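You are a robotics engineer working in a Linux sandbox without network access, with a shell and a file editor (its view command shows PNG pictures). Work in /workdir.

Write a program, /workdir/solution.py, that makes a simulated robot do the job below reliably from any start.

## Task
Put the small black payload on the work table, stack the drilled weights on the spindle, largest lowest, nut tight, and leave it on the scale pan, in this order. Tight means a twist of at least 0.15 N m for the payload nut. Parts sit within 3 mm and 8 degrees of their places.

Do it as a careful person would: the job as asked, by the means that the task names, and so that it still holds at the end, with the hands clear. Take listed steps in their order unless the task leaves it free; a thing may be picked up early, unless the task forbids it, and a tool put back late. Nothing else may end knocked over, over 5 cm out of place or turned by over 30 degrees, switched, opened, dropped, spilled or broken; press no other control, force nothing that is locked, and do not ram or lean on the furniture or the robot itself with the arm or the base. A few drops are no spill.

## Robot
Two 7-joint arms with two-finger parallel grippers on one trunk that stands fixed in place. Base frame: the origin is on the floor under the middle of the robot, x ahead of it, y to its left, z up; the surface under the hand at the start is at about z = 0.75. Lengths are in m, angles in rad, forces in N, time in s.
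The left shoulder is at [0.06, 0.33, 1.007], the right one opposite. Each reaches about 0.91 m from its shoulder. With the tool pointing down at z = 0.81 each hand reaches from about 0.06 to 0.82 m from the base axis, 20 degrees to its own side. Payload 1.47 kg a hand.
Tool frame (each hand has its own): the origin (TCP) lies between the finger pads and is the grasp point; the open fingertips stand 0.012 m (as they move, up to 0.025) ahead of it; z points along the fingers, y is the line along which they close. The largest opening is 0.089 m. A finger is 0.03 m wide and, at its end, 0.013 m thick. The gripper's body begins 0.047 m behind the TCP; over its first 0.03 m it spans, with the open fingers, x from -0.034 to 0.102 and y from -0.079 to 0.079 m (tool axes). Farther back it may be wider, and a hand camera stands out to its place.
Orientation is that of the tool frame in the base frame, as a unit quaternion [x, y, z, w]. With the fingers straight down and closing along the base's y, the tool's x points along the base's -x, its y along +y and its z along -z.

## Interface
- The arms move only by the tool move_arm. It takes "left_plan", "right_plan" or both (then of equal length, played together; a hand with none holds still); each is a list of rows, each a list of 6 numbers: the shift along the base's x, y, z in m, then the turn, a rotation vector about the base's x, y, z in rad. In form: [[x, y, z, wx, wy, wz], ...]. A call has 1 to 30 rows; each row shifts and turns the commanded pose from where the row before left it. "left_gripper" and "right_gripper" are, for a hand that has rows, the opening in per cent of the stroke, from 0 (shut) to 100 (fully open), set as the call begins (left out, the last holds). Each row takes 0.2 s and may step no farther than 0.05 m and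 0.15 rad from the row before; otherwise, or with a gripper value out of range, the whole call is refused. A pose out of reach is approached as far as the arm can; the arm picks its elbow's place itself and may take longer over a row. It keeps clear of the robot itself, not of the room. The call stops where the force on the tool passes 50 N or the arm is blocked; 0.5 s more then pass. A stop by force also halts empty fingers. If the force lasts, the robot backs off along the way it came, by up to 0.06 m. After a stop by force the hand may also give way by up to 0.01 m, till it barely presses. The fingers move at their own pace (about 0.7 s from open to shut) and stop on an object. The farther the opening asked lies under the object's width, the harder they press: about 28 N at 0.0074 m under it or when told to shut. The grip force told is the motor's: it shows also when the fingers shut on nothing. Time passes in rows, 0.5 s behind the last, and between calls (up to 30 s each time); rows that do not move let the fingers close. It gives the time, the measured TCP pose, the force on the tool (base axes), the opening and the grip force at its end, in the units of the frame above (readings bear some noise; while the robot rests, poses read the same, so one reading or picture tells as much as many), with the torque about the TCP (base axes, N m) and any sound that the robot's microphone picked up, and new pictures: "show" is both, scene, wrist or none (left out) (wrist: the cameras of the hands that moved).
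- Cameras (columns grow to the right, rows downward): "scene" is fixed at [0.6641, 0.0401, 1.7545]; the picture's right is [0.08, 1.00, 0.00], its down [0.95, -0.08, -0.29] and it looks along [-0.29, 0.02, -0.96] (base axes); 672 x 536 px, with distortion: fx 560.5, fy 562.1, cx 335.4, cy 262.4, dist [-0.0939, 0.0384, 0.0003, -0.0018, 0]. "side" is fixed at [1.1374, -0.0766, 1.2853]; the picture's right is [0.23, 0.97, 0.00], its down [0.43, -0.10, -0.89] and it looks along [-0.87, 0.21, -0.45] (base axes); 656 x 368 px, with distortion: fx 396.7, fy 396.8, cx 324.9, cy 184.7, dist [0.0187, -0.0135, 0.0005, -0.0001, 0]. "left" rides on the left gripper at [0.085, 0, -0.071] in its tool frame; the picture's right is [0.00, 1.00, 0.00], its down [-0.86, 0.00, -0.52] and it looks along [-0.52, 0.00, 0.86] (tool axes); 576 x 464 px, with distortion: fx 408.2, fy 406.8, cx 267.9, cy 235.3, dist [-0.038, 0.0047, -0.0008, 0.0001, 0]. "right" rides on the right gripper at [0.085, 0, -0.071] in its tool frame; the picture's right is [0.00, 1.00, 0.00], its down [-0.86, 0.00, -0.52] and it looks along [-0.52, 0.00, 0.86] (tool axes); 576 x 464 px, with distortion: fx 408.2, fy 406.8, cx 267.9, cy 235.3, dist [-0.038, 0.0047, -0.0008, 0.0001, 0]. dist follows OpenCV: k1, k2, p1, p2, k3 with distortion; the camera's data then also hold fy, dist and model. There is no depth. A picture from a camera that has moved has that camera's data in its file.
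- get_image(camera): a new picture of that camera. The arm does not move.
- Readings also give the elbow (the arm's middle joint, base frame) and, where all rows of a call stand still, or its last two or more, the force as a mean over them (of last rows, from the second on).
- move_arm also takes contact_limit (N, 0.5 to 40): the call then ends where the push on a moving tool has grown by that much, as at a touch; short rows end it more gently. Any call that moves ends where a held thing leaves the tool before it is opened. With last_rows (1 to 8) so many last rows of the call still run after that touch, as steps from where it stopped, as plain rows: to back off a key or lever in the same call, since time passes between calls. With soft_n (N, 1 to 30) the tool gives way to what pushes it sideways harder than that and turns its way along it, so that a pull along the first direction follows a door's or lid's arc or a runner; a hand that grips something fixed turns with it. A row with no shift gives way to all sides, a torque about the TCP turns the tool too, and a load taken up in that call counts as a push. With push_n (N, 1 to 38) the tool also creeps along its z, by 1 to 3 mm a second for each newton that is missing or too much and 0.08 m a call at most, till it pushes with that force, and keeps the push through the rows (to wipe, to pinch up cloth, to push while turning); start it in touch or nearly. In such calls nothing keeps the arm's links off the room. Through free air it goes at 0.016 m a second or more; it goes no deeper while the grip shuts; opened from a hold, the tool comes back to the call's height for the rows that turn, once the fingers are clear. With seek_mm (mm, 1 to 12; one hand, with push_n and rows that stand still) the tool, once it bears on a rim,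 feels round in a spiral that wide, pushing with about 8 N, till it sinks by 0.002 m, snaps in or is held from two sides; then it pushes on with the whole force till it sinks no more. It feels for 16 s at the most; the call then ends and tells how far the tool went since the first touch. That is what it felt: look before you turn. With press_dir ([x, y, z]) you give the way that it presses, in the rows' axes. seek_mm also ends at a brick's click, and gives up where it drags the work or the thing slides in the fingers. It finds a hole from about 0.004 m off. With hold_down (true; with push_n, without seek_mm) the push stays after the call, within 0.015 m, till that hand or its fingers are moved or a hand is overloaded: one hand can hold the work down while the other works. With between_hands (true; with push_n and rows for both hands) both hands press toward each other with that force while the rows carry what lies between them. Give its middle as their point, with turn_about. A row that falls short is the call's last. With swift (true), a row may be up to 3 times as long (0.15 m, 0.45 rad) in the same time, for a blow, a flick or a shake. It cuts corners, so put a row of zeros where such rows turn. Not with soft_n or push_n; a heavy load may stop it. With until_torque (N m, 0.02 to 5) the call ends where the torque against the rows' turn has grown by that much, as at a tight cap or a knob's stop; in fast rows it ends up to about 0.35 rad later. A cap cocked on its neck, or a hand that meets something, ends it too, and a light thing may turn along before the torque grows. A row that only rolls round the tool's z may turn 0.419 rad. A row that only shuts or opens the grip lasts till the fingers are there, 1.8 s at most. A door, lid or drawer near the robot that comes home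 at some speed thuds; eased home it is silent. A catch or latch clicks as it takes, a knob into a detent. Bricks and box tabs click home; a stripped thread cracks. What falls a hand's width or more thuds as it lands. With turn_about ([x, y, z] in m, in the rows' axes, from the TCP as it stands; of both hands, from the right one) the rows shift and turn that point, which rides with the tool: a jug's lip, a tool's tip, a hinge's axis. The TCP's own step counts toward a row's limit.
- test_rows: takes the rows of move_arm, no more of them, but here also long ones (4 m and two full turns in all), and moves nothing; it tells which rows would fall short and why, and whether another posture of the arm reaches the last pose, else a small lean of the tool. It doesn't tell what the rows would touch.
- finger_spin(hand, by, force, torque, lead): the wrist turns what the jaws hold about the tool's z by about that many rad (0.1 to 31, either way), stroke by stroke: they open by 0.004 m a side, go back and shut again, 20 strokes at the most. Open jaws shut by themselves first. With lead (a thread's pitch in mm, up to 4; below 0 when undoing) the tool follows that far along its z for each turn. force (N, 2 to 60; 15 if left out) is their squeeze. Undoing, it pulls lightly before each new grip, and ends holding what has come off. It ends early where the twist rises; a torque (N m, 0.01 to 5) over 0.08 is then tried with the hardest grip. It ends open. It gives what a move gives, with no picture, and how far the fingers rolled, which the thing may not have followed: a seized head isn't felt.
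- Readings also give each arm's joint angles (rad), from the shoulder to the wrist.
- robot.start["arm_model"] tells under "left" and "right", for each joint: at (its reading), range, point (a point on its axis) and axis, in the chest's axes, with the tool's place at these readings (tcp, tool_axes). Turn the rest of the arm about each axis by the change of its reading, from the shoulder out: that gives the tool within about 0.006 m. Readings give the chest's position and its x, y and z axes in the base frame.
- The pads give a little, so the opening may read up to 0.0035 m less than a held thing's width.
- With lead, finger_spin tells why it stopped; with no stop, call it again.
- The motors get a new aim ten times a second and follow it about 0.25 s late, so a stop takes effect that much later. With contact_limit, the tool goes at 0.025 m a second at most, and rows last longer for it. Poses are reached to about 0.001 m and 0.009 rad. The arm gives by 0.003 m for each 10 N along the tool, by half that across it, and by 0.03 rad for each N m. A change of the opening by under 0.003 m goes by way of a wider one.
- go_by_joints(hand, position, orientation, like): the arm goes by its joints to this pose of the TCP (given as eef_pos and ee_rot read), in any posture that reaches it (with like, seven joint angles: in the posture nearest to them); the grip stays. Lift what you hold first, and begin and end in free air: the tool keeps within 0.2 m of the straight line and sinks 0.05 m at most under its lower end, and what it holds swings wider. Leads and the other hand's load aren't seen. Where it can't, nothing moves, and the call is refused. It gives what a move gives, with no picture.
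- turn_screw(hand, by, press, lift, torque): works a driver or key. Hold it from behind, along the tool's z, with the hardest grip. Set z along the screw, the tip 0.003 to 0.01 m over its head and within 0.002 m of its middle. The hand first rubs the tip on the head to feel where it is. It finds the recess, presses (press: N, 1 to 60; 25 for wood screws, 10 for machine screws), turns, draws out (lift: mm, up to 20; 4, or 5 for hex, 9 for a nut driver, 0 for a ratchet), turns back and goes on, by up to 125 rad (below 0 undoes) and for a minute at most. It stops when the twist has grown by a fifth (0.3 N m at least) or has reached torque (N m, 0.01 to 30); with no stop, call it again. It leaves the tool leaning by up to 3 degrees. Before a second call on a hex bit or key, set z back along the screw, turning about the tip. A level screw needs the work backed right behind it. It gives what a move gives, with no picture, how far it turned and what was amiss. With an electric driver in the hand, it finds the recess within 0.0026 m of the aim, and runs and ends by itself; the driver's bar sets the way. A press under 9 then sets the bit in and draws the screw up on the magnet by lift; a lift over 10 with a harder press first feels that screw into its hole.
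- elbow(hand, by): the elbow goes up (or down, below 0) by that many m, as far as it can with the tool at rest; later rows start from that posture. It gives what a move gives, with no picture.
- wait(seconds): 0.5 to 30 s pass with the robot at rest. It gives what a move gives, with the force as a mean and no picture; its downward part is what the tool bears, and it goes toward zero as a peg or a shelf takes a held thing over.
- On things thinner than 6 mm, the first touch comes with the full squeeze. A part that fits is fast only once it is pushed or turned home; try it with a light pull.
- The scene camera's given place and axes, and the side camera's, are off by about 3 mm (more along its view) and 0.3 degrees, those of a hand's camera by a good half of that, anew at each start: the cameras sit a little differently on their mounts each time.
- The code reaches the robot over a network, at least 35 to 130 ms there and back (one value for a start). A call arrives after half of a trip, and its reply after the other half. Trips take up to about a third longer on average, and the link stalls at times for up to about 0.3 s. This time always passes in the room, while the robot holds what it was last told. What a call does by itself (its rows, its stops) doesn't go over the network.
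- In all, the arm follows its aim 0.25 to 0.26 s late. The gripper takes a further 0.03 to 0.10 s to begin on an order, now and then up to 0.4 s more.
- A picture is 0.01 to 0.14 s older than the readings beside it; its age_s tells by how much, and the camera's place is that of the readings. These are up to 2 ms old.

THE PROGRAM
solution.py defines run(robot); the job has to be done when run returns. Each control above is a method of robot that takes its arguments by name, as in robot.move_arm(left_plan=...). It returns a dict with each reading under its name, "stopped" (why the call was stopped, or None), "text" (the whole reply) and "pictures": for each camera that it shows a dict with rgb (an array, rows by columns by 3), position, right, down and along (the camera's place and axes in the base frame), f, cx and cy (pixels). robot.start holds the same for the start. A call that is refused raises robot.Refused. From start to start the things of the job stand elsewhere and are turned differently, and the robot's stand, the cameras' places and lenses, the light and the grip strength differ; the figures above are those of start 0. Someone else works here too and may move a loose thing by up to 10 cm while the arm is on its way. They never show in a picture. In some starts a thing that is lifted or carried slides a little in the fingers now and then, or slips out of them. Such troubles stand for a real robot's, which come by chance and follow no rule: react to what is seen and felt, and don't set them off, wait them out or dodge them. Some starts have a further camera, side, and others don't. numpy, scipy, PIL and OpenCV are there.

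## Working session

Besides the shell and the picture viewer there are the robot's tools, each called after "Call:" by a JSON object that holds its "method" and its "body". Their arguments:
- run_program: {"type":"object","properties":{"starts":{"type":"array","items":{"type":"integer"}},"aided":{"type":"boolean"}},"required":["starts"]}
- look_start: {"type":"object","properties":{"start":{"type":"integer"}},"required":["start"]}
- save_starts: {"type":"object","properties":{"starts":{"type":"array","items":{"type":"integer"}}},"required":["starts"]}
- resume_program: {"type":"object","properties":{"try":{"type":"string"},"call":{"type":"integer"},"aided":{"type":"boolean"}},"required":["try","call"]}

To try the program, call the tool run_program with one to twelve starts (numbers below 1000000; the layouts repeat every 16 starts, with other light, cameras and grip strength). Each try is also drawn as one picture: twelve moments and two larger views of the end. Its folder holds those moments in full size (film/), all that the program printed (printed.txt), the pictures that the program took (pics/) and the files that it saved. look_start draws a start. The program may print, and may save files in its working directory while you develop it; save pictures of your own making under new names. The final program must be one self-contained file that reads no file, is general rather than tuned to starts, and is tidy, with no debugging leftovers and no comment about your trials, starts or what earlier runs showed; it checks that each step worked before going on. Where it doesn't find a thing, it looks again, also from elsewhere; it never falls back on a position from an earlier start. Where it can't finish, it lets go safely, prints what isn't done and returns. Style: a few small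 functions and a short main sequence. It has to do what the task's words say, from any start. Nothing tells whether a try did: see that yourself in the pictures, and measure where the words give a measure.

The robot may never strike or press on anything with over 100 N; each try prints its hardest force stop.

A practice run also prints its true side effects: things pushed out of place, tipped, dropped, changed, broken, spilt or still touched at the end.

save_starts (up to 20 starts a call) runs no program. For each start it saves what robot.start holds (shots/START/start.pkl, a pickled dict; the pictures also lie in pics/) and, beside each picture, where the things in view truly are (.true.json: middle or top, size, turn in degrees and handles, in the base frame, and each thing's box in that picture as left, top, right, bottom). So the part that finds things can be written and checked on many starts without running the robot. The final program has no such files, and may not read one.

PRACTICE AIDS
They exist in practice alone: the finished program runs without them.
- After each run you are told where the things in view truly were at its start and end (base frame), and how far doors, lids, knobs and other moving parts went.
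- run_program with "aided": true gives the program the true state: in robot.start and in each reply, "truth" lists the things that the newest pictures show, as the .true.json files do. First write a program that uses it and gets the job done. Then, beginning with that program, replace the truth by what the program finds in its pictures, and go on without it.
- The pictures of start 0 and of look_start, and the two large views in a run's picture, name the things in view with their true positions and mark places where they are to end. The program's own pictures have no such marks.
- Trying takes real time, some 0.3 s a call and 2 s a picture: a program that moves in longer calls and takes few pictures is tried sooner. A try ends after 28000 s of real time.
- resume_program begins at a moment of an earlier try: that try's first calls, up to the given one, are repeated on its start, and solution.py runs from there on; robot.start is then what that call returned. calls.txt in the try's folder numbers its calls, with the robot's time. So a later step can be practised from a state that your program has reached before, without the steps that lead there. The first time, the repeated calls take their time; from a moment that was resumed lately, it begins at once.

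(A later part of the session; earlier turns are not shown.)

```bash
cd /workdir; sed -n 1,290p src/job.py
```

```text
def first(options, complaint):
    for option in options:
        return option
    raise Trouble(complaint)


class Bench:
    """The two arms, and what is known of the things on the table."""

    def __init__(self, robot):
        self.robot = robot
        self.right, self.left = self.arms = Arm(robot, "right"), Arm(robot, "left")
        self.table, self.pan_spot, self.places, self.spoiled, self.blanks = None, None, {}, [], []
        self.unsure, self.missed, self.on_rod, self.upside_down = set(), {DROPPED_STACK}, set(), set()

    def use(self, arm):
        for other in self.arms:
            if other is not arm:
                other.park()
        arm.rise(HOVER)
        return arm

    def surveys(self):
        """More and more pictures of the table, from new places each time."""
        views = []
        for shift in ([0, 0, 0], [0.05, 0.04, -0.04], [0.02, -0.06, -0.05]):
            for arm in self.arms:
                for pose in (shifted(pose, shift) for pose in LOOKOUTS[arm.side]):
                    if arm.reaches(pose):
                        self.use(arm).travel(pose)
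                        views.append(arm.look())
            views.append(View(self.robot.get_image(camera="scene")["pictures"]["scene"]))
            yield views

    def spot(self, views, part, expected=None):
        """Find the part and note its place. One that was lost may have fallen over, or on to the pan."""
        def allowed(seen):
            sure = is_sure(seen) or seen.lean or expected is not None and apart(seen.foot, expected) < 0.015
            mistakable = seen.lean or part in STACKS
            taken = any(apart(seen.foot, at.foot) < 0.02 for other, at in self.places.items() if other is not part)
            taken = taken or mistakable and self.room(seen.foot + 0.01 * UP, part) < -0.005
            return sure and not taken and self.table.on_scale(seen.foot) == (seen.foot[2] > CLUTTER_TOP)

        lost = part in self.missed | self.left.dropped | self.right.dropped
        levels = [TABLE, PAN] if lost or part in (PAYLOAD, BOLTED) else [TABLE]
        seen = find(views, part, levels, allowed, lost and part in (PAYLOAD, DROPPED_STACK, *SEATS),
                    doubt=lambda seen: 0.25 * sum(apart(at, seen.foot) < 0.03 for at in self.blanks))
        if seen:
            self.places[part] = seen._replace(lean=seen.lean or np.pi * (part in self.upside_down))
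            self.unsure.discard(part)
        return seen

    def spot_again(self, view, part, expected=None):
        self.unsure.add(part)
        return self.spot([view], part, self.places[part].foot if part in self.places else expected)

    def locate(self, part):
        if part in self.places and part not in self.unsure:
            return self.places[part]
        for views in self.surveys():
            if self.spot(views, part):
                return self.places[part]
            self.missed.add(part)
        raise Trouble(f"the {part.name} is nowhere to be seen")

    def rename(self, part, whole):
        self.places[whole] = self.places.pop(part)
        self.unsure.discard(whole)

    def room(self, points, but=None):
        """How far, sideways, each point is from anything that stands as high as it."""
        things = [(top, distance[self.table.cell(points)]) for top, distance in self.table.levels]
        things += [(seen.foot[2] + max(part.height, part.top), apart(points, seen.foot) - 1.15 * part.radius)
                   for part, seen in self.places.items() if part is not but]
        return np.min([np.where(points[..., 2] < top + 0.005, gap, 1) for top, gap in things], 0)

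    def free_room(self, feet, but=None):
        return np.minimum(self.room(feet, but), self.table.inside[self.table.cell(feet)])

    def hand_room(self, pose, opening, but=None):
        return self.room(pose.position + hand_outline(opening) @ orientation(pose).T, but).min()

    def ranked(self, options, part, but):
        """Of the (arm, pose, cost) options, those within reach: roomy, easy and not yet failed ones first."""
        def merit(option):
            arm, pose, cost = option
            room = self.hand_room(pose, arm.opening(part), but)
            failed = sum(apart(at, pose.position) < 0.04 and np.cos(yaw - pose.yaw) > 0.7 for at, yaw in self.spoiled)
            ease = 0.001 * np.cos(pose.yaw - arm.yaw) - 0.002 * arm.parked
            return min(room, 0.012) - cost + ease - 0.015 * failed / (failed + 1)

        options = sorted(options, key=merit, reverse=True)
        return ((arm, pose) for arm, pose, _ in options if arm.reaches(pose, hover_over(pose)))

    def grip_for(self, part, looking=None):
        """The best arm and pose to grip the part. An arm that is `looking` at it would rather stay."""
        def option(arm, yaw, tilt, aside):
            pose = grip_pose(part, foot + aside * unit(yaw), yaw, tilt)
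            hard_to_turn = lying * np.cos(yaw - seen.yaw) + (arm is self.right) + 4 * (tilt not in LOW_TILTS)
            bother = (hard_to_turn if seen.lean else 0) - int(arm is looking and arm.is_over(pose))
            return arm, pose, max(0.025 * tilt, -0.04 * tilt) + 0.7 * abs(aside) + 0.005 * bother

        seen = self.locate(part)
        lying = 0 < seen.lean < 2
        foot = seen.foot + 0.015 * lying * unit(seen.yaw)
        yaws = seen.yaw + np.radians(np.arange(0, 360, 180 if lying else 60 if part.hexagon else 20))
        tilts = np.union1d(TILTS, LOW_TILTS) if seen.lean else TILTS
        options = starmap(option, product(self.arms, yaws, tilts, (0, 0.006, -0.006)))
        return first(self.ranked(options, part, part), f"no way to get at the {part.name}")

    def drop_poses(self, arm, foot, but=None):
        """Poses that bring the held part's foot to that place, the best first."""
        options = [(arm, arm.holding_at(foot, yaw), 0) for yaw in arm.yaw + np.radians(np.arange(0, 360, 20))]
        return (pose for _, pose in self.ranked(options, arm.held.part, but))

    def table_poses(self, arm, merit):
        """Poses that put the held part on the table, the places of the highest merit first."""
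        feet = self.table.points[::2, ::2].reshape(-1, 3)
        feet = feet[abs(apart(feet, arm.shoulder) - 0.52) < 0.2 + 0.1 * abs(arm.held.tilt)]
        for foot in feet[np.argsort(0.03 * apart(feet, arm.position) - merit(feet))][:600]:
            yield from self.drop_poses(arm, foot)

    def turning_poses(self, arm, turn):
        """Poses that put the held part on the table, and leave the hand room to lean back that far."""
        feet = self.table.points[::5, ::5].reshape(-1, 3)
        for clear, swing in product((0.05, 0.033), range(0, 180, 30)):
            for foot in sorted(feet[self.free_room(feet) > clear], key=partial(apart, arm.position)):
                for yaw in arm.bearing(foot) + np.pi + np.radians([swing, -swing]):
                    pose = arm.holding_at(foot, yaw)
                    stages = leaning_back(pose._replace(tilt=min(pose.tilt, LOW_TILTS[0])), turn)
                    ends = [at_height(stage, pose.position[2]) for stage in (stages[0], stages[-1])]
                    if min(self.hand_room(end, arm.width + 0.016) for end in ends) > 0.005 and arm.follows(stages):
                        yield pose

    def open_ground(self, feet):
        return self.free_room(feet).clip(max=0.06)

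    def skim(self, arm, goal):
        """Feel the way toward the goal, as far as the held part can go close over what it stood on."""
        points = arm.position + arm.extent() @ arm.rotation.T
        shifts = np.linspace(0, 1, 25)[:, None] * (goal.position - arm.position) * [1, 1, 0]
        ends = [np.zeros(3)]
        for lift in (0.015, 0.03, 0.045):
            ends += takewhile(lambda shift: self.room(points + shift).min() > 0.012
                              and arm.reaches(Pose(arm.position + shift, arm.yaw, arm.tilt)), shifts + lift * UP)
        start, end = arm.aim[0], arm.aim[0] + max(ends, key=lambda shift: np.hypot(*shift[:2]) - shift[2])
        arm.rise(end[2])
        if arm.feel_to(end, limit=8, step=0.01):
            arm.feel_to(np.r_[start[:2], end[2]], limit=8, step=0.01)
            part = arm.held.part
            arm.let_go()
            raise Trouble(f"the {part.name} touched something while it was carried")

    def routes(self, arm, goal, lowest):
        """Clear ways for the held part to a place over the goal, the low and short ones first."""
        spots = self.table.points[::10, ::10][self.table.inside[::10, ::10] > 0]
        detours = apart(spots, arm.position) + apart(spots, goal.position) - apart(arm.position, goal.position)
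        spots = spots[np.argsort(detours)[:(detours < 0.3).sum()]]
        for level in np.unique(np.maximum(lowest, CARRY_LEVELS)):
            z = arm.position[2] + max(0, level - arm.held_foot()[2])
            start = at_height(Pose(arm.position, arm.yaw, goal.tilt), z)
            end = at_height(goal, min(z, hover_over(goal).position[2]))
            vias = [[at_height(pose._replace(position=spot), z)]
                    for spot in spots[self.room(spots + (level - TABLE) * UP) > 0.04] for pose in (start, end)]
            for route in ([start, *via, end] for via in [[]] + vias):
                if arm.reaches(*route) and self.room(arm.sweep(route)).min() > 0.012:
                    yield route

    def carry(self, arm, goal, lowest=TABLE):
        """Take the held part to a place over the goal: low at first, then round or over the taller things."""
        self.skim(arm, goal)
        start, *route = first(self.routes(arm, goal, lowest), f"no way to carry the {arm.held.part.name}")
        arm.rise(start.position[2])
        for pose in route:
            arm.travel(pose)


def approach(bench, part):
    """Bring an open hand over the part, looking again until the part stays where it was expected."""
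    arm, pose = bench.grip_for(part)
    for _ in range(7):
        bench.use(arm).travel(hover_over(pose))
        arm.fingers(arm.opening(part))
        view = arm.look()
        looking = arm if bench.spot_again(view, part) else None
        if not looking:
            bench.spoiled.append((arm.position, arm.yaw))
            bench.blanks.append(arm.position)
        for other in SEATS.keys() & bench.places.keys() - {part}:
            bench.spot([view], other)
        arm, pose = bench.grip_for(part, looking)
        if arm is looking and arm.is_over(pose):
            return arm, pose
    raise Trouble(f"the {part.name} is not where it was seen")


def lower_round(arm, part, pose):
    arm.move(np.r_[pose.position[:2], arm.aim[0][2]], orientation(pose))
    if arm.feel_to(pose.position):
        raise Trouble(f"the hand touched something on its way to the {part.name}")


def take_hold(bench, arm, part, tilt):
    """Shut the fingers on the part, and note how it sits in them."""
    foot, lean = bench.places[part].foot, bench.places[part].lean
    if not arm.grips(part.grip_width, 0.009 if lean else 0.0025):
        raise Trouble(f"the fingers missed the {part.name}")
    if part in SEATS and not lean:
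        foot = fit_hole(arm.look(), part, foot, 0.004)
        if foot is None:
            raise Trouble(f"the {part.name} sits badly in the fingers")
    arm.held = Hold(part, arm.rotation.T @ (foot - arm.position), tilt)
    del bench.places[part]


def turn_over(bench, arm, part, grip):
    """Take a fallen part to where the hand has room to lean back, and turn it till it falls toward upright.
    One that could only be gripped awkwardly is just laid there, facing the way that suits the next grip."""
    seen = bench.places[part]
    turn, wrong_end = np.radians(76 if seen.lean > 1.6 else 52), seen.lean < 2 and np.cos(grip.yaw - seen.yaw) > 0
    arm.fingers(part.grip_width + 0.024)
    lower_round(arm, part, grip)
    take_hold(bench, arm, part, grip.tilt)
    poses = (pose._replace(yaw=pose.yaw + np.pi * wrong_end) for pose in bench.turning_poses(arm, turn))
    pose = first((pose for pose in poses if bench.hand_room(pose, arm.width + 0.016) > 0.005
                  and arm.reaches(pose, hover_over(pose))), f"no room to turn the {part.name} over")
    bench.carry(arm, pose)
    stages = leaning_back(pose, turn)[:1 if wrong_end or grip.tilt not in LOW_TILTS else None]
    for stage in stages:
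        arm.travel(stage)
    arm.let_go()
    if len(stages) > 1:
        bench.upside_down.discard(part)
    for stage in stages[::-1] + [hover_over(pose)]:
        arm.travel(stage)
    bench.spoiled.clear()
    bench.spot_again(arm.look(), part)


def stand_up(bench, part):
    """Bring an open hand over the part, after setting it upright if it has fallen over."""
    for _ in range(6):
        arm, pose = approach(bench, part)
        if not bench.places[part].lean:
            return arm, pose
        turn_over(bench, arm, part, pose)
    raise Trouble(f"the {part.name} will not stand upright")


def pick(bench, part):
    arm, pose = stand_up(bench, part)
    lower_round(arm, part, pose)
    take_hold(bench, arm, part, pose.tilt)
    return arm


def sight_hold(arm, view):
    """The held part's foot in the tool's axes. A hole that has moved in the picture has mostly slid down."""
    part, foot = arm.held.part, arm.held_foot()
    seen = fit_hole(view, part, foot, 0.006)
    if seen is None:
        raise Trouble(f"the {part.name} has shifted in the fingers")
    ray = seen + part.top * UP - view.eye
    slope = apart(seen, view.eye) / -ray[2]
    sunk = max(0, apart(foot, view.eye) - apart(seen, view.eye)) * slope / (slope ** 2 + 0.05)
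    return arm.rotation.T @ (seen - sunk * ray / ray[2] - arm.position)


def set_down(bench, arm, level):
    """Lower the held part until it stands, let go of it, and see that it stays."""
    part = arm.held.part
    touched = arm.feel_to(arm.aim[0] + (level - 0.012 - arm.held_foot()[2]) * UP, limit=6)
    foot, most_slide = arm.held_foot(), part.top - part.grip_height + 0.003
    if not touched or foot[2] > level + most_slide:
        bench.table.block(foot)
        raise Trouble(f"the {part.name} found no place to stand")
    arm.release()
    seen = bench.spot_again(arm.look(), part, foot)
    if not seen or seen.lean or apart(seen.foot, foot) > 0.02:
        raise Trouble(f"the {part.name} does not stand where it was put")


def put_on_table(bench, arm, merit):
    pose = first(bench.table_poses(arm, merit), f"no place for the {arm.held.part.name}")
    bench.carry(arm, pose)
    set_down(bench, arm, TABLE)
```

```bash
cd /workdir; sed -n 291,560p src/job.py; cat src/dev.py
```

```text
def working_room(bench, feet):
    """The least margin that the spindle would have there, for both arms and a hand that turns over it."""
    margins = [bench.free_room(feet, SPINDLE) - 0.045,
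               bench.room(feet + (PAN - 0.01 - TABLE) * UP, PAYLOAD) - 0.06,
               bench.room(feet + (PAN + 0.03 - TABLE) * UP, PAYLOAD) - 0.105]
    return np.min(margins + [0.155 - abs(apart(feet, arm.shoulder) - 0.505) for arm in bench.arms], 0)


def work_spot(bench):
    """The spindle's own place if there is room enough round it, else a better one."""
    foot = bench.locate(SPINDLE).foot
    feet = np.r_[[foot], bench.table.points.reshape(-1, 3)]
    merit = np.minimum(working_room(bench, feet), 0.02) - 0.03 * apart(feet, foot)
    return foot if merit[0] > min(-0.005, merit.max() - 0.008) else feet[merit.argmax()]


def calibrate(bench, arm):
    """Find how the hand's camera sits on its mount, from views of the spindle's disc all round."""
    views, pixels, foot = [], [], bench.locate(SPINDLE).foot
    bench.use(arm).fingers(FULL_OPENING)
    poses = [at_height(Pose(foot - ahead * unit(yaw), yaw, 0), z)
             for turn, ahead, z in CALIBRATION_VIEWS for yaw in [arm.bearing(foot) + np.pi + turn]]
    for pose in filter(arm.reaches, poses):
        arm.travel(pose)
        view = arm.look()
        seen = bench.spot_again(view, SPINDLE)
        if seen and apart(seen.foot, foot) > 0.012:
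            raise Trouble("the spindle is not where it was seen")
        if seen and is_sure(seen):
            views.append(view)
            pixels.append(view.project(seen.foot + SPINDLE.height * UP))
        if len(views) == 5:
            break
    else:
        raise Trouble("the spindle cannot be made out")

    def misfit(unknowns):
        middle = np.r_[unknowns[6:], TABLE + SPINDLE.height]
        shown = [view.correct(unknowns[:6]).project(middle) for view in views]
        return np.r_[np.ravel(np.subtract(shown, pixels)) / 0.25, unknowns[:3] / 0.002, unknowns[3:6] / 0.003]

    best = least_squares(misfit, np.r_[np.zeros(6), foot[:2]], x_scale=0.002)
    if abs(best.fun).max() > 5:
        raise Trouble("the views of the spindle do not agree")
    arm.mount_error, arm.calibrated = best.x[:6], True
    bench.places[SPINDLE] = seen._replace(foot=np.r_[best.x[6:], TABLE])


def sight_rod(bench, arm, pose, base):
    """See the rod and the held part's hole in one picture. Gives the TCP's place with the part on the tip."""
    part, expected = arm.held.part, bench.places[base].foot
    height = ROD_TIP + 0.05 + arm.position[2] - arm.held_foot()[2]
    aside = (0.03 + 0.1 * pose.tilt) * unit(pose.yaw)
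    arm.move(np.r_[(expected + aside)[:2], height], orientation(pose))
    view = arm.look()
    seen = bench.spot_again(view, base)
    if not seen or apart(seen.foot, expected) > 0.015:
        raise Trouble("the spindle is not where it was seen")
    rod = seen.foot if base is SPINDLE else fit_rod(view, seen.foot, SEATS[part])
    return np.r_[rod[:2], ROD_TIP] - orientation(pose) @ sight_hold(arm, view)


def enters(arm, on_tip, depth):
    """Lower the held part over the rod's tip. Tells whether it went down that far."""
    arm.move(on_tip + 0.018 * UP)
    arm.feel_to(on_tip - 0.008 * UP, limit=3, step=0.002)
    if on_tip[2] - 0.0024 < arm.position[2]:
        return False
    if depth > 0.012:
        arm.feel_to(on_tip - (depth + 0.003) * UP)
    return depth < 0.012 or arm.position[2] < on_tip[2] - 0.012


def look_around(bench):
    bench.right.park()
    for views in bench.surveys():
        payload = find(views, PAYLOAD, [PAN])
        found = {part: find(views, part) for part in (SPINDLE, *SEATS)}
        if payload and all(found.values()):
            break
    if not payload:
        raise Trouble("the payload is nowhere to be seen")
    bench.places = {part: seen for part, seen in found.items() if seen}
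    bench.table = Table(views + [View(bench.robot.start["pictures"]["scene"])], payload.foot, bench.places)
    bench.places[PAYLOAD], bench.pan_spot = payload, payload.foot
    bench.left.wall = max(bench.left.wall, bench.table.left_edge) + 0.005


def clear_pan(bench):
    spot = work_spot(bench)
    put_on_table(bench, pick(bench, PAYLOAD),
                 lambda feet: np.minimum(bench.free_room(feet), apart(feet, spot) - 0.04).clip(max=0.08))


def ready_spindle(bench):
    spot = work_spot(bench)
    if apart(spot, bench.places[SPINDLE].foot) > 0:
        put_on_table(bench, pick(bench, SPINDLE), lambda feet: -apart(feet, spot))
    for arm in sorted(bench.arms, key=lambda arm: arm.parked):
        if not arm.calibrated:
            calibrate(bench, arm)


def slip_on(bench, part):
    """Pick the part up and let it down the rod."""
    base = SPINDLE if part is LARGE else STACK
    if base is SPINDLE:
        ready_spindle(bench)
    seat = np.r_[bench.locate(base).foot[:2], SEATS[part]]
    arm = pick(bench, part)
    pose = first(bench.drop_poses(arm, seat, base), "no way to reach the spindle")
    bench.carry(arm, pose, ROD_TIP + 0.03)
    for nudge in NUDGES @ unit(pose.yaw + np.array([0, np.pi / 2])):
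        if enters(arm, sight_rod(bench, arm, pose, base) + nudge, ROD_TIP - SEATS[part]):
            arm.release()
            bench.rename(base, STACK)
            return bench.on_rod.add(part)
        arm.rise(arm.position[2] + 0.025)
    raise Trouble(f"the {part.name} would not go on the rod")


def reach_nut(bench, stack):
    """Put the left hand's open fingers round the nut of the stack, the wrist wound back."""
    arm = bench.left
    for turn in (0, -1.5, -3, 0, -4.5):
        foot = bench.locate(stack).foot
        pose = grip_pose(stack, foot, arm.bearing(foot) + WOUND, 0)
        bench.use(arm).travel(hover_over(pose._replace(yaw=pose.yaw + turn)))
        arm.fingers(arm.opening(stack))
        seen = bench.spot_again(arm.look(), stack)
        if seen and np.linalg.norm(seen.foot - foot) < 0.01:
            pose = shifted(pose, seen.foot - foot)
            arm.travel(hover_over(pose))
            lower_round(arm, stack, pose)
            return pose
    raise Trouble("the stack is not where it was seen")


def turn_nut(bench):
    """Run the nut down, pressing the spindle to the table so that it stays behind and does not wander off."""
    arm, home = bench.left, bench.locate(STACK).foot
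    for _ in range(STROKES):
        reach_nut(bench, STACK)
        if not arm.grips(NUT.grip_width):
            raise Trouble("the fingers missed the nut")
        arm.spin(-STROKE, shift=np.clip(home - bench.places[STACK].foot, -0.002, 0.002), push_n=10)
        arm.fingers(arm.opening(STACK) + 0.006)
    bench.rename(STACK, BOLTED)


def lift_stack(bench):
    """Take the stack up by its nut, unless the left hand has it already."""
    arm = bench.left
    if not arm.held:
        if BOLTED not in bench.places or BOLTED in bench.unsure:
            bench.places.pop(BOLTED, None)
            stand_up(bench, DROPPED_STACK)
            bench.rename(DROPPED_STACK, BOLTED)
        reach_nut(bench, BOLTED)
        seen = bench.places[BOLTED]
        take_hold(bench, arm, BOLTED, 0)
        arm.held = arm.held._replace(offset=arm.held.offset * [0, 0, 1])
        arm.rise(arm.position[2] + 0.02)
        if arm.load() < 2.5:
            arm.held, bench.places[STACK] = Hold(NUT, arm.held.offset - (SEATS[NUT] - TABLE) * UP, 0), seen
            bench.on_rod.remove(NUT)
            bench.upside_down |= {NUT} & (bench.left.dropped | bench.right.dropped)
            raise Trouble("the nut has not caught the thread")


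def twist(arm):
    """Turn the nut till the twist between the hands is ample, or the fingers slide round it. Gives the most it was."""
    torques, most, wound = [0], 0, WOUND
    while wound > WOUND - STROKE and most < AMPLY_TIGHT and sum(torque > 0.1 for torque in torques) < 20:
        step = 0.05 if max(torques[-3:]) > 0.06 else 0.2
        reply, wound = arm.spin(-step), wound - step
        torques.append((reply["left_wrist_torque"][2] - reply["right_wrist_torque"][2]) / 2)
        most = max(most, np.mean(torques[-2:]))
    return most


def tighten(bench):
    """Hold the lifted stack's disc with the right hand, and turn the nut against it with the left."""
    left, right = bench.left, bench.right
    if NUT not in bench.on_rod:
        slip_on(bench, NUT)
    if STACK in bench.places:
        turn_nut(bench)
    lift_stack(bench)
    bench.carry(left, Pose(MEETING, left.bearing(MEETING) + WOUND, 0), MEETING[2])
    hold, pose = left.held, Pose(left.aim[0], left.yaw, 0)
    grip = Pose(left.held_foot() + [0, -0.008, SPINDLE.height - 0.018], -np.pi / 2, np.pi / 2)
    right.travel(shifted(grip, [0, -0.1, 0.08]))
    right.fingers(0.066)
    right.move(grip.position + [0, -0.07, 0])
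    try:
        if right.feel_to(grip.position) or not right.grips(2 * SPINDLE.radius):
            raise Trouble("the right hand missed the disc")
        for _ in range(4):
            most = twist(left)
            if most > TIGHT_ENOUGH:
                return print(f"The nut is tight: {most:.2f} N m.")
            left.fingers(left.opening(BOLTED))
            left.spin((pose.yaw - left.yaw) % (2 * np.pi))
            left.travel(pose)
            left.fingers(0)
            left.held = hold
        raise Trouble("the nut does not get tight")
    finally:
        right.fingers(0.066)
        right.move(grip.position + [0, -0.07, 0])
        right.move(grip.position + [0, -0.1, 0.08])
        right.park()


def leave_on_pan(bench):
    arm = bench.left
    lift_stack(bench)
    bench.carry(arm, first(bench.drop_poses(arm, bench.pan_spot), "no way to reach the pan"), PAN + 0.06)
    set_down(bench, arm, PAN)


def free_hands(bench):
    """Put down what a hand holds, and take the hands up from the table."""
    for arm in bench.arms:
        if arm.held:
            put_on_table(bench, arm, bench.open_ground)
        elif not arm.parked:
            arm.fingers(arm.width + 0.009)
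            arm.rise(HOVER)


def succeeds(bench, name, step):
    try:
        step(bench)
        return True
    except (Trouble, bench.robot.Refused) as trouble:
        print(f"Could not {name}: {trouble}.")
        return False


def achieves(bench, name, step):
    """Try a step several times, with free hands after each failure."""
    for _ in range(7):
        if succeeds(bench, name, step):
            return True
        bench.spoiled += [(arm.position, arm.yaw) for arm in bench.arms]
        if not any(succeeds(bench, "free the hands", free_hands) for _ in range(3)):
            succeeds(bench, "let go", lambda bench: [arm.let_go() for arm in bench.arms if arm.held])
    return False


def run(robot):
    bench = Bench(robot)
    steps = [("look over the table", look_around), ("put the payload on the table", clear_pan),
             *((f"put the {part.name} on the spindle", partial(slip_on, part=part)) for part in SEATS),
             ("tighten the nut", tighten), ("leave the stack on the pan", leave_on_pan)]
    while steps and achieves(bench, *steps[0]):
        steps.pop(0)
    succeeds(bench, "take the hands away", lambda bench: [arm.park() for arm in bench.arms])
    print("Not done: " + "; ".join(name for name, _ in steps) + "." if steps else "Done.")


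# ---------------- dev harness ----------------
import pickle, time, traceback
_LOG = []; _TRUTH = {}; _TXT = []
_NAMES = {'large weight': 'large drilled weight', 'medium weight': 'medium drilled weight', 'small weight': 'small drilled weight', 'nut': 'payload nut', 'spindle': 'payload spindle', 'payload': 'small black payload', 'stack': 'payload spindle', 'bolted stack': 'payload spindle', 'dropped stack': 'payload spindle'}
def _say(*a):
    _TXT.append(' '.join(str(x) for x in a))
class _Spy:
    def __init__(s, robot): s._r = robot; s.start = robot.start; s.Refused = robot.Refused; s.n = 0; s.t = 0
    def __getattr__(s, name):
        def f(**kw):
            s.n += 1
            try: r = getattr(s._r, name)(**kw)
            except s._r.Refused as e:
                _say('REFUSED', name, e); raise
            s.t = r.get('time', s.t)
            t = r.get('truth'); t = t.get('things', t) if isinstance(t, dict) else t
            if t and r.get('pictures'): _TRUTH.update({x['name']: x for x in t})
            keep = {k: v for k, v in r.items() if k not in ('pictures', 'truth')}
            _LOG.append(dict(n=s.n, name=name, kw=kw, r=keep, pics=r.get('pictures'), truth={x['name']: x for x in t or []} if r.get('pictures') else None))
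            odd = [k for k in r if 'leant' in k or 'reach' in k or 'sound' in k or 'heard' in k]
            if odd or (r.get('stopped') and 'contact_limit' not in kw): _say('  !', s.n, name, r.get('stopped'), [(k, r[k]) for k in odd])
            return r
        return f
def _wrap(name, show):
    g = globals(); f = g[name]
    def w(*a, **k):
        try: out = f(*a, **k)
        except Trouble as e:
            _say(f'{_SPY.n} t{_SPY.t:.0f} {name} TROUBLE {e}'); raise
        try: _say(f'{_SPY.n} t{_SPY.t:.0f} {name}', show(out, *a, **k))
        except Exception as e: _say(name, 'showfail', repr(e))
        return out
    g[name] = w
def _mm(v): return np.round(np.array(v) * 1000, 1).tolist()
def _err(part, foot):
    t = _TRUTH.get(_NAMES.get(part.name))
    return (_mm(foot[:2] - t['centre'][:2]), _mm(foot[2] - t['foot_top_z'][0]), t['tilt']) if t else ''
def _note(kind, **k): _LOG.append(dict(name='note', kind=kind, n=_SPY.n, **k))
def _s_look(o, b):
    _note('table', table=dict(vars(b.table)), places={p.name: tuple(s) for p, s in b.places.items()})
    return {p.name[:3]: (s.foot[:2].round(3).tolist(), round(float(s.score), 2)) for p, s in b.places.items()}, 'edge', round(b.table.left_edge, 3)
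def _s_approach(o, b, part):
    arm, p = o
    room = b.room(p.position + hand_outline(arm.opening(part)) @ orientation(p).T, part).min()
    return part.name[:3], arm.side[0], p.position.round(3), 'yaw', round(np.degrees(p.yaw) % 360), 'tilt', round(np.degrees(p.tilt)), 'room', _mm(room), _err(part, b.places[part].foot), 'lean', round(np.degrees(b.places[part].lean)), round(b.places[part].score, 2)
def _s_hold(o, b, arm, part, tilt):
    _note('pick', part=part.name, side=arm.side, mount=arm.mount_error, foot=arm.held_foot(), tilt=tilt, cam=arm.mount)
    return part.name[:3], _mm(arm.held.offset), _err(part, arm.held_foot())
def _s_rod(tip, b, arm, pose, base):
    off = _LAST['off']; rod = tip + orientation(pose) @ off; foot = arm.position + arm.rotation @ off
    _note('rod', part=arm.held.part.name, side=arm.side, mount=arm.mount_error, foot=foot, rod=rod, tilt=pose.tilt, cam=arm.mount, hexagon=b.places[base].foot)
    return _err(SPINDLE, rod)[:1], 'hex', _mm((rod - b.places[base].foot)[:2]), 'slid', _mm(off - arm.held.offset), _err(arm.held.part, foot)
_LAST = {}
_sh = sight_hold
def sight_hold(arm, view):
    _LAST['off'] = _sh(arm, view); return _LAST['off']
_wrap('look_around', _s_look); _wrap('approach', _s_approach); _wrap('take_hold', _s_hold); _wrap('sight_rod', _s_rod)
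_wrap('put_on_table', lambda o, b, arm, m: arm.position.round(3))
_wrap('calibrate', lambda o, b, arm: (arm.side, _mm(arm.mount_error), _err(SPINDLE, b.places[SPINDLE].foot)[:1]))
_wrap('enters', lambda o, arm, tip, depth: (bool(o), _mm(arm.position - tip), _mm(depth)))
_wrap('reach_nut', lambda o, b, st: _err(SPINDLE, b.places[st].foot))
_wrap('turn_over', lambda o, b, arm, part, pose: (part in b.places and round(b.places[part].lean, 1), _TRUTH[_NAMES[part.name]]))
_wrap('twist', lambda o, arm: round(o, 3))
for _n in ('slip_on', 'turn_nut', 'tighten', 'leave_on_pan', 'free_hands', 'clear_pan'): _wrap(_n, lambda o, *a, **k: '')
_sk = Bench.skim
def _skim(b, arm, goal):
    p = arm.position; _sk(b, arm, goal); _say('   skim', round(1000 * apart(p, arm.position)), 'lift', round(1000 * (arm.position - p)[2]), 'left', round(1000 * apart(goal.position, arm.position)))
Bench.skim = _skim
_ro = Bench.routes
def _routes(b, arm, goal, lowest):
    t0 = time.process_time()
    for r in _ro(b, arm, goal, lowest):
        _say('   route', [p.position[:2].round(2).tolist() for p in r[1:]], 'foot z', round(r[0].position[2] - arm.position[2] + arm.held_foot()[2], 3), 'cpu', round(time.process_time() - t0, 1)); yield r
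Bench.routes = _routes
_run = run
def run(robot):
    global _SPY
    _SPY = _Spy(robot); t0 = time.process_time()
    try: _run(_SPY)
    except Exception: print(traceback.format_exc()[-900:])
    _say('cpu', round(time.process_time() - t0))
    open('trace.txt', 'w').write('\n'.join(_TXT).replace('np.float64', '').replace('array', '').replace("'", '').replace(', ', ',') + '\n')
    for e in _LOG:
        for p in (e.get('pics') or {}).values(): p['rgb'] = cv2.imencode('.png', p['rgb'])[1]
    pickle.dump(_LOG, open('log.pkl', 'wb'))
```

```bash
cd /workdir; cat tr.sh; ls runs | tail -8; cat runs/036_start13/printed.txt; ./tr.sh 036_start13 1 200 | cut -c1-210
```

```text
#!/bin/sh
# tr.sh RUN [from] [count]
sed 's/name: [a-z ]*,//; s/size: [^]]*],//; s/,foot_top_z: [^]]*]//; s/TROUBLE/!!/' runs/$1/trace.txt | tail -n +${2:-2} | head -${3:-70} | grep -v "free_hands $" | cut -c1-150
035_start67
035_start70
035_start74
035_start78
035_start79
036_start13
036_start3
036_start4
Could not put the small weight on the spindle: the fingers missed the small weight.
Could not put the small weight on the spindle: the small weight slipped out of the fingers.
Could not tighten the nut: the nut has not caught the thread.
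Could not tighten the nut: the nut slipped out of the fingers.
Could not tighten the nut: no way to carry the nut.
Could not free the hands: no way to carry the nut.
Could not free the hands: no way to carry the nut.
Could not free the hands: no way to carry the nut.
Could not tighten the nut: the nut slipped out of the fingers.
Could not tighten the nut: the nut has not caught the thread.
The nut is tight: 0.26 N m.
Done.
12 t22 look_around ({spi: ([0.461,0.004],0.96),lar: ([0.592,0.021],0.97),med: ([0.317,-0.03],0.93),sma: ([0.725,-0.04],0.9),nut: ([0.747,0.135],0.93),
15 t34 approach (pay,l,([0.596,0.264,0.883]),yaw,194,tilt,0,room,39.4,([1.2,0.5],0.0,0),lean,0,(1.19))
18 t42 take_hold (pay,[-0.2,-0.2,26.0],([1.2,0.5],0.0,0))
   skim 139 lift 14 left 1
   route [[0.74,0.26]] foot z 0.871 cpu 0.0
25 t60 put_on_table [0.737 0.26  0.939]
25 t60 clear_pan 
28 t65 approach (nut,l,([0.746,0.134,0.78 ]),yaw,200,tilt,8,room,24.0,([-1.0,-0.2],0.0,0),lean,0,(0.85))
33 t80 take_hold (nut,[-2.0,0.3,30.5],([-1.0,-0.2],0.0,0))
   skim 0 lift 0 left 407
   route [[0.4,-0.1],[0.34,0.14]] foot z 0.81 cpu 7.2
43 t116 turn_over (0.0,{centre: [0.34,0.141,0.757],yaw: 140.0,tilt: 0})
46 t121 approach (nut,l,([0.34 ,0.139,0.778]),yaw,260,tilt,0,room,12.0,([0.1,-1.6],0.0,0),lean,0,(0.84))
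51 t137 take_hold (nut,[2.4,-0.2,31.5],([0.1,-1.6],0.0,0))
   skim 0 lift 0 left 2
   route [[0.34,0.15]] foot z 0.81 cpu 0.0
70 t181 turn_over ((1.6),{centre: [0.337,0.165,0.763],yaw: 177.0,tilt: 90})
73 t187 approach (nut,l,([0.337,0.152,0.781]),yaw,86,tilt,-16,room,20.0,([1.2,8.6],5.0,90),lean,90,(0.93))
78 t203 take_hold (nut,[-11.8,0.1,36.5],([0.1,-5.3],5.0,90))
   skim 0 lift 0 left 156
   route [[0.35,0.02]] foot z 0.877 cpu 2.6
97 t236 turn_over (0.0,{centre: [0.343,0.024,0.757],yaw: -9.0,tilt: 180})
100 t241 approach (nut,l,([0.343,0.023,0.778]),yaw,40,tilt,0,room,17.6,([-0.1,-0.6],0.0,180),lean,0,(0.91))
{centre: [0.343,0.024,0.757],yaw: -9.0,tilt: 180}
111 t257 calibrate (left,[0.1,-0.7,-1.1,0.6,-1.1,4.7],([-0.4,-0.4],))
124 t277 calibrate (right,[0.3,0.7,-0.2,1.8,2.0,1.8],([-0.3,-0.1],))
128 t285 approach (lar,r,([0.592,0.02 ,0.776]),yaw,84,tilt,0,room,28.2,([-0.3,-0.8],0.0,0),lean,0,(0.97))
132 t297 take_hold (lar,[-0.0,-0.3,24.8],([0.1,-0.2],0.0,0))
   skim 38 lift 14 left 94
   route [[0.46,0.0]] foot z 0.85 cpu 0.0
138 t305 sight_rod (([-0.3,-0.3],),hex,[0.0,0.0],slid,[-0.0,-0.0,-0.0],([0.6,-0.1],0.6,0))
141 t312 enters (True,[0.1,-1.2,-60.2],61.0)
143 t316 slip_on 
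146 t319 approach (med,r,([ 0.32 ,-0.027, 0.779]),yaw,66,tilt,8,room,12.0,([-0.5,-0.0],0.0,0),lean,0,(0.97))
150 t331 take_hold (med,[0.6,-0.4,27.5],([0.3,0.0],0.0,0))
   skim 66 lift 29 left 80
   route [[0.46,0.01]] foot z 0.85 cpu 0.0
156 t340 sight_rod (([-0.4,0.3],),hex,[-0.2,0.4],slid,[-0.0,-0.0,-0.0],([-0.1,-0.6],0.5,0))
159 t347 enters (True,[0.8,0.1,-39.3],40.0)
161 t350 slip_on 
164 t356 approach (sma,r,([ 0.723,-0.04 , 0.78 ]),yaw,174,tilt,8,room,24.0,([-0.0,0.2],0.0,0),lean,0,(0.98))
167 t366 take_hold !! the fingers missed the small weight
167 t366 slip_on !! the fingers missed the small weight
175 t382 approach (sma,r,([ 0.794,-0.071, 0.782]),yaw,172,tilt,24,room,-16.0,([-0.2,0.1],0.0,0),lean,0,(0.99))
179 t396 take_hold (sma,[-3.0,-0.1,32.4],([-0.0,-0.1],0.0,0))
   skim 0 lift 0 left 351
   route [[0.45,0.0]] foot z 0.85 cpu 0.0
181 t398 slip_on !! the small weight slipped out of the fingers
197 t447 approach (sma,r,([ 0.8  ,-0.066, 0.782]),yaw,168,tilt,24,room,-8.0,([0.5,-0.4],0.0,0),lean,0,(0.97))
201 t464 take_hold (sma,[-3.5,-0.1,32.1],([0.4,0.0],0.0,0))
   skim 0 lift 0 left 356
   route [[0.45,0.0]] foot z 0.85 cpu 0.0
206 t471 sight_rod (([-0.1,0.4],),hex,[-0.3,0.8],slid,[-0.1,-0.1,0.3],([0.5,-0.1],-0.1,1))
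209 t478 enters (True,[0.1,1.1,-23.1],23.0)
211 t480 slip_on 
227 t515 approach (nut,l,([0.343,0.024,0.778]),yaw,220,tilt,0,room,9.0,([0.4,0.3],0.0,180),lean,0,(0.86))
231 t527 take_hold (nut,[-1.9,0.4,27.3],([0.1,-0.5],0.0,180))
   skim 45 lift 46 left 75
   route [[0.46,0.0]] foot z 0.85 cpu 0.0
237 t534 sight_rod (([0.3,0.6],),hex,[0.3,1.0],slid,[0.0,-0.0,0.0],([0.6,0.1],0.1,180))
239 t539 enters (True,[0.2,0.4,-8.2],10.0)
241 t541 slip_on 
247 t552 reach_nut ([-0.1,-0.4],0.0,0)
257 t575 reach_nut ([-0.4,-0.7],0.0,0)
267 t599 reach_nut ([0.6,-0.4],0.0,0)
277 t622 reach_nut ([0.5,-0.2],0.0,0)
287 t645 reach_nut ([-0.4,-0.5],0.0,0)
297 t668 reach_nut ([-0.1,-0.8],0.0,0)
307 t692 reach_nut ([0.0,-0.4],0.0,0)
317 t714 reach_nut ([0.1,-0.1],0.0,0)
320 t721 turn_nut 
327 t737 reach_nut ([-0.7,3.2],0.0,0)
328 t738 take_hold (bol,[1.0,0.8,87.3],([-0.7,3.2],0.0,0))
330 t741 tighten !! the nut has not caught the thread
   skim 84 lift 15 left 2
   route [[0.38,-0.0]] foot z 0.844 cpu 0.0
337 t762 put_on_table [ 0.384 -0.002  0.943]
340 t766 approach (nut,l,([ 0.378,-0.001, 0.781]),yaw,340,tilt,-16,room,32.0,([-1.5,1.2],0.0,180),lean,180,(0.85))
344 t779 take_hold (nut,[1.9,0.1,31.2],([-1.5,1.2],0.0,180))
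   skim 62 lift 16 left 2
   route [[0.34,0.05]] foot z 0.81 cpu 0.0
  ! 348 go_by_joints stopped (left hand): the held thing left the tool; the commanded pose is now the measured one []
348 t808 turn_over !! the nut slipped out of the fingers
348 t808 slip_on !! the nut slipped out of the fingers
348 t808 tighten !! the nut slipped out of the fingers
364 t837 approach (nut,l,([0.342,0.074,0.781]),yaw,260,tilt,-16,room,12.6,([0.2,2.0],0.0,180),lean,180,(0.89))
368 t848 take_hold (nut,[1.3,0.8,31.6],([0.2,2.0],0.0,180))
   skim 0 lift 0 left 13
   route [[0.34,0.09]] foot z 0.81 cpu 0.0
387 t886 turn_over ((1.6),{centre: [0.346,0.105,0.763],yaw: 166.0,tilt: 90})
390 t892 approach (nut,l,([0.346,0.106,0.781]),yaw,76,tilt,-16,room,16.0,([-1.8,-6.7],5.0,90),lean,90,(0.83))
394 t903 take_hold (nut,[16.9,0.1,26.8],([-1.8,-6.7],5.0,90))
   skim 0 lift 0 left 463
   route [[0.74,0.35]] foot z 0.877 cpu 4.9
403 t928 turn_over ((1.6),{centre: [0.742,0.35,0.763],yaw: -178.0,tilt: 90})
406 t934 approach (nut,l,([0.741,0.364,0.781]),yaw,271,tilt,-16,room,12.0,([-0.5,-7.7],5.0,90),lean,90,(0.81))
410 t945 take_hold (nut,[-13.1,-1.2,35.0],([-0.5,-7.7],5.0,90))
   skim 0 lift 0 left 400
411 t951 turn_over !! no way to carry the nut
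411 t951 slip_on !! no way to carry the nut
411 t951 tighten !! no way to carry the nut
   skim 0 lift 0 left 34
412 t973 put_on_table !! no way to carry the nut
412 t973 free_hands !! no way to carry the nut
   skim 0 lift 0 left 34
413 t978 put_on_table !! no way to carry the nut
413 t978 free_hands !! no way to carry the nut
   skim 0 lift 0 left 34
414 t983 put_on_table !! no way to carry the nut
414 t983 free_hands !! no way to carry the nut
431 t1016 approach (nut,l,([0.742,0.351,0.781]),yaw,89,tilt,-16,room,16.0,([0.1,-7.3],5.0,90),lean,90,(0.83))
435 t1027 take_hold (nut,[16.2,-0.4,29.5],([0.1,-7.3],5.0,90))
   skim 0 lift 0 left 374
   route [[0.61,-0.0]] foot z 0.877 cpu 4.2
437 t1038 turn_over !! the nut slipped out of the fingers
437 t1038 slip_on !! the nut slipped out of the fingers
437 t1038 tighten !! the nut slipped out of the fingers
453 t1065 approach (nut,l,([0.746,0.354,0.778]),yaw,140,tilt,0,room,17.0,([1.1,-0.1],0.0,180),lean,0,(0.86))
457 t1077 take_hold (nut,[-0.7,0.5,28.1],([-0.3,-1.1],0.0,180))
   skim 54 lift 46 left 389
   route [[0.72,0.1],[0.47,0.0]] foot z 0.85 cpu 1.6
464 t1089 sight_rod (([-0.2,0.5],),hex,[0.4,0.4],slid,[0.0,-0.0,0.1],([-0.4,-0.7],0.0,180))
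466 t1094 enters (True,[-0.1,0.5,-7.0],10.0)
468 t1096 slip_on 
474 t1109 reach_nut ([-0.4,-0.6],0.0,0)
484 t1132 reach_nut ([-0.3,0.5],0.0,0)
494 t1154 reach_nut ([-0.4,0.2],0.0,0)
504 t1177 reach_nut ([-0.6,-0.3],0.0,0)
514 t1200 reach_nut ([-0.3,-0.7],0.0,0)
524 t1223 reach_nut ([-0.3,-0.5],0.0,0)
534 t1246 reach_nut ([-0.7,-0.7],0.0,0)
544 t1268 reach_nut ([-0.2,-0.4],0.0,0)
547 t1275 turn_nut 
554 t1291 reach_nut ([-0.8,1.7],0.0,0)
555 t1292 take_hold (bol,[0.5,0.6,86.9],([-0.8,1.7],0.0,0))
557 t1294 tighten !! the nut has not caught the thread
   skim 87 lift 16 left 2
   route [[0.56,0.0]] foot z 0.845 cpu 0.0
564 t1311 put_on_table [0.559 0.004 0.941]
567 t1316 approach (nut,l,([0.567,0.004,0.781]),yaw,180,tilt,-16,room,16.0,([86.0,6.3],-60.0,180),lean,180,(0.87))
571 t1328 take_hold (nut,[3.4,0.5,31.3],([86.0,6.3],-60.0,180))
   skim 0 lift 0 left 228
   route [[0.56,-0.06],[0.34,0.05]] foot z 0.81 cpu 1.1
591 t1375 turn_over ((1.6),{centre: [0.35,0.063,0.763],yaw: 162.0,tilt: 90})
594 t1381 approach (nut,l,([0.351,0.064,0.781]),yaw,72,tilt,-16,room,12.0,([-1.6,-7.1],5.0,90),lean,90,(0.92))
598 t1392 take_hold (nut,[16.6,-0.3,27.5],([-1.6,-7.1],5.0,90))
   skim 22 lift 15 left 462
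   route [[0.74,0.35]] foot z 0.877 cpu 6.6
608 t1423 turn_over ((1.6),{centre: [0.74,0.352,0.763],yaw: -177.0,tilt: 90})
611 t1429 approach (nut,l,([0.74 ,0.366,0.781]),yaw,271,tilt,-16,room,12.0,([0.3,-7.6],5.0,90),lean,90,(0.81))
615 t1440 take_hold (nut,[-13.1,0.6,36.9],([0.3,-7.6],5.0,90))
   skim 0 lift 0 left 400
   route [[0.58,-0.0]] foot z 0.942 cpu 13.9
634 t1484 turn_over (0.0,{centre: [0.58,-0.002,0.757],yaw: 36.0,tilt: 0})
637 t1489 approach (nut,l,([ 0.579,-0.001, 0.778]),yaw,180,tilt,0,room,20.0,([-1.3,0.7],0.0,0),lean,0,(0.85))
641 t1500 take_hold (nut,[2.0,0.3,27.8],([-0.2,-0.1],0.0,1))
   skim 40 lift 15 left 67
   route [[0.47,0.0]] foot z 0.85 cpu 0.0
647 t1508 sight_rod (([0.7,-0.8],),hex,[1.0,0.2],slid,[-0.0,-0.0,0.0],([0.3,-0.4],0.6,1))
649 t1513 enters (True,[0.2,-0.1,-3.6],10.0)
651 t1515 slip_on 
657 t1527 reach_nut ([0.4,-0.3],0.0,0)
667 t1550 reach_nut ([-0.6,-0.7],0.0,0)
677 t1573 reach_nut ([-0.3,-0.5],0.0,0)
687 t1596 reach_nut ([0.0,-1.1],0.0,0)
697 t1619 reach_nut ([-0.2,-0.4],0.0,0)
707 t1642 reach_nut ([-0.7,-0.4],0.0,0)
717 t1665 reach_nut ([-1.1,-0.1],0.0,0)
727 t1688 reach_nut ([-0.5,-0.5],0.0,0)
730 t1694 turn_nut 
737 t1710 reach_nut ([-0.3,0.9],0.0,0)
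738 t1712 take_hold (bol,[1.3,0.2,87.1],([-0.3,0.9],0.0,0))
   skim 32 lift 14 left 1
   route [[0.45,0.0]] foot z 0.95 cpu 0.0
757 t1738 twist 0.26
761 t1745 tighten 
   skim 298 lift 15 left 2
   route [[0.59,0.26]] foot z 0.964 cpu 0.0
768 t1768 leave_on_pan 
cpu 355
```

```bash
cd /workdir; cat src/scen_nut.py; cat runs/036_start3/printed.txt; cat lg.py
```

```text
def _flip(bench, part):
    bench.missed.add(part)
    for k in range(4):
        approach(bench, part)
        seen = bench.places[part]
        if _TRUTH['payload nut']['tilt'] > 170: return
        bench.places[part] = seen._replace(lean=np.pi) if not seen.lean else seen._replace(foot=seen.foot + (part.height) * unit(seen.yaw), yaw=seen.yaw + np.pi)
        arm, pose = bench.grip_for(part)
        bench.use(arm).travel(hover_over(pose))
        turn_over(bench, arm, part, pose)
_cp = clear_pan
def clear_pan(bench):
    _cp(bench); _flip(bench, NUT); bench.left.dropped.add(NUT); _say(_TRUTH['payload nut'])
Could not put the payload on the table: the nut slipped out of the fingers.
Could not put the nut on the spindle: the nut slipped out of the fingers.
Could not tighten the nut: the nut has not caught the thread.
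Could not tighten the nut: the nut slipped out of the fingers.
Could not tighten the nut: the nut will not stand upright.
Could not tighten the nut: the nut slipped out of the fingers.
The nut is tight: 0.24 N m.
Done.
import pickle, numpy as np, cv2, sys
np.set_printoptions(suppress=True, linewidth=200, precision=4)
from scipy.spatial.transform import Rotation
def load(run):
    L = pickle.load(open(f'runs/{run}/log.pkl','rb'))
    return L
def calls(run): return {e['n']:e for e in load(run) if e['name']!='note'}
def pic(e, cam=None):
    p = dict(e['pics'][cam or list(e['pics'])[0]]); p['rgb']=cv2.imdecode(p['rgb'],1); return p
def yaw(q):
    R=Rotation.from_quat(q).as_matrix(); return np.degrees(np.arctan2(-R[0,1],R[1,1]))%360
def line(e, sides=('left','right')):
    r=e['r']; kw={k:v for k,v in e['kw'].items() if 'plan' not in k and k not in('like','orientation','position')}
    pl=[(k[0],len(v),np.sum(v,0).round(4).tolist()) for k,v in e['kw'].items() if 'plan' in k]
    s=f"{e['n']} t{r.get('time',0):.1f} {e['name'][:4]} {pl if pl else ''} {kw if kw else ''}"
    for a in sides:
        if a+'_eef_pos' in r: s+=f" |{a[0]} {r[a+'_eef_pos']} y{yaw(r[a+'_ee_rot']):.1f} F{r[a+'_ft_force']} T{r[a+'_wrist_torque']} w{r[a+'_gripper_width']} g{r[a+'_grip_force']}"
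    return s.replace(', ',',')+(' STOP' if r.get('stopped') else '')
if __name__=='__main__':
    C=calls(sys.argv[1]); a,b=int(sys.argv[2]),int(sys.argv[3]); sides={'l':('left',),'r':('right',),'b':('left','right')}[sys.argv[4]]
    for n in range(a,b+1):
        if n in C: print(line(C[n],sides))
```

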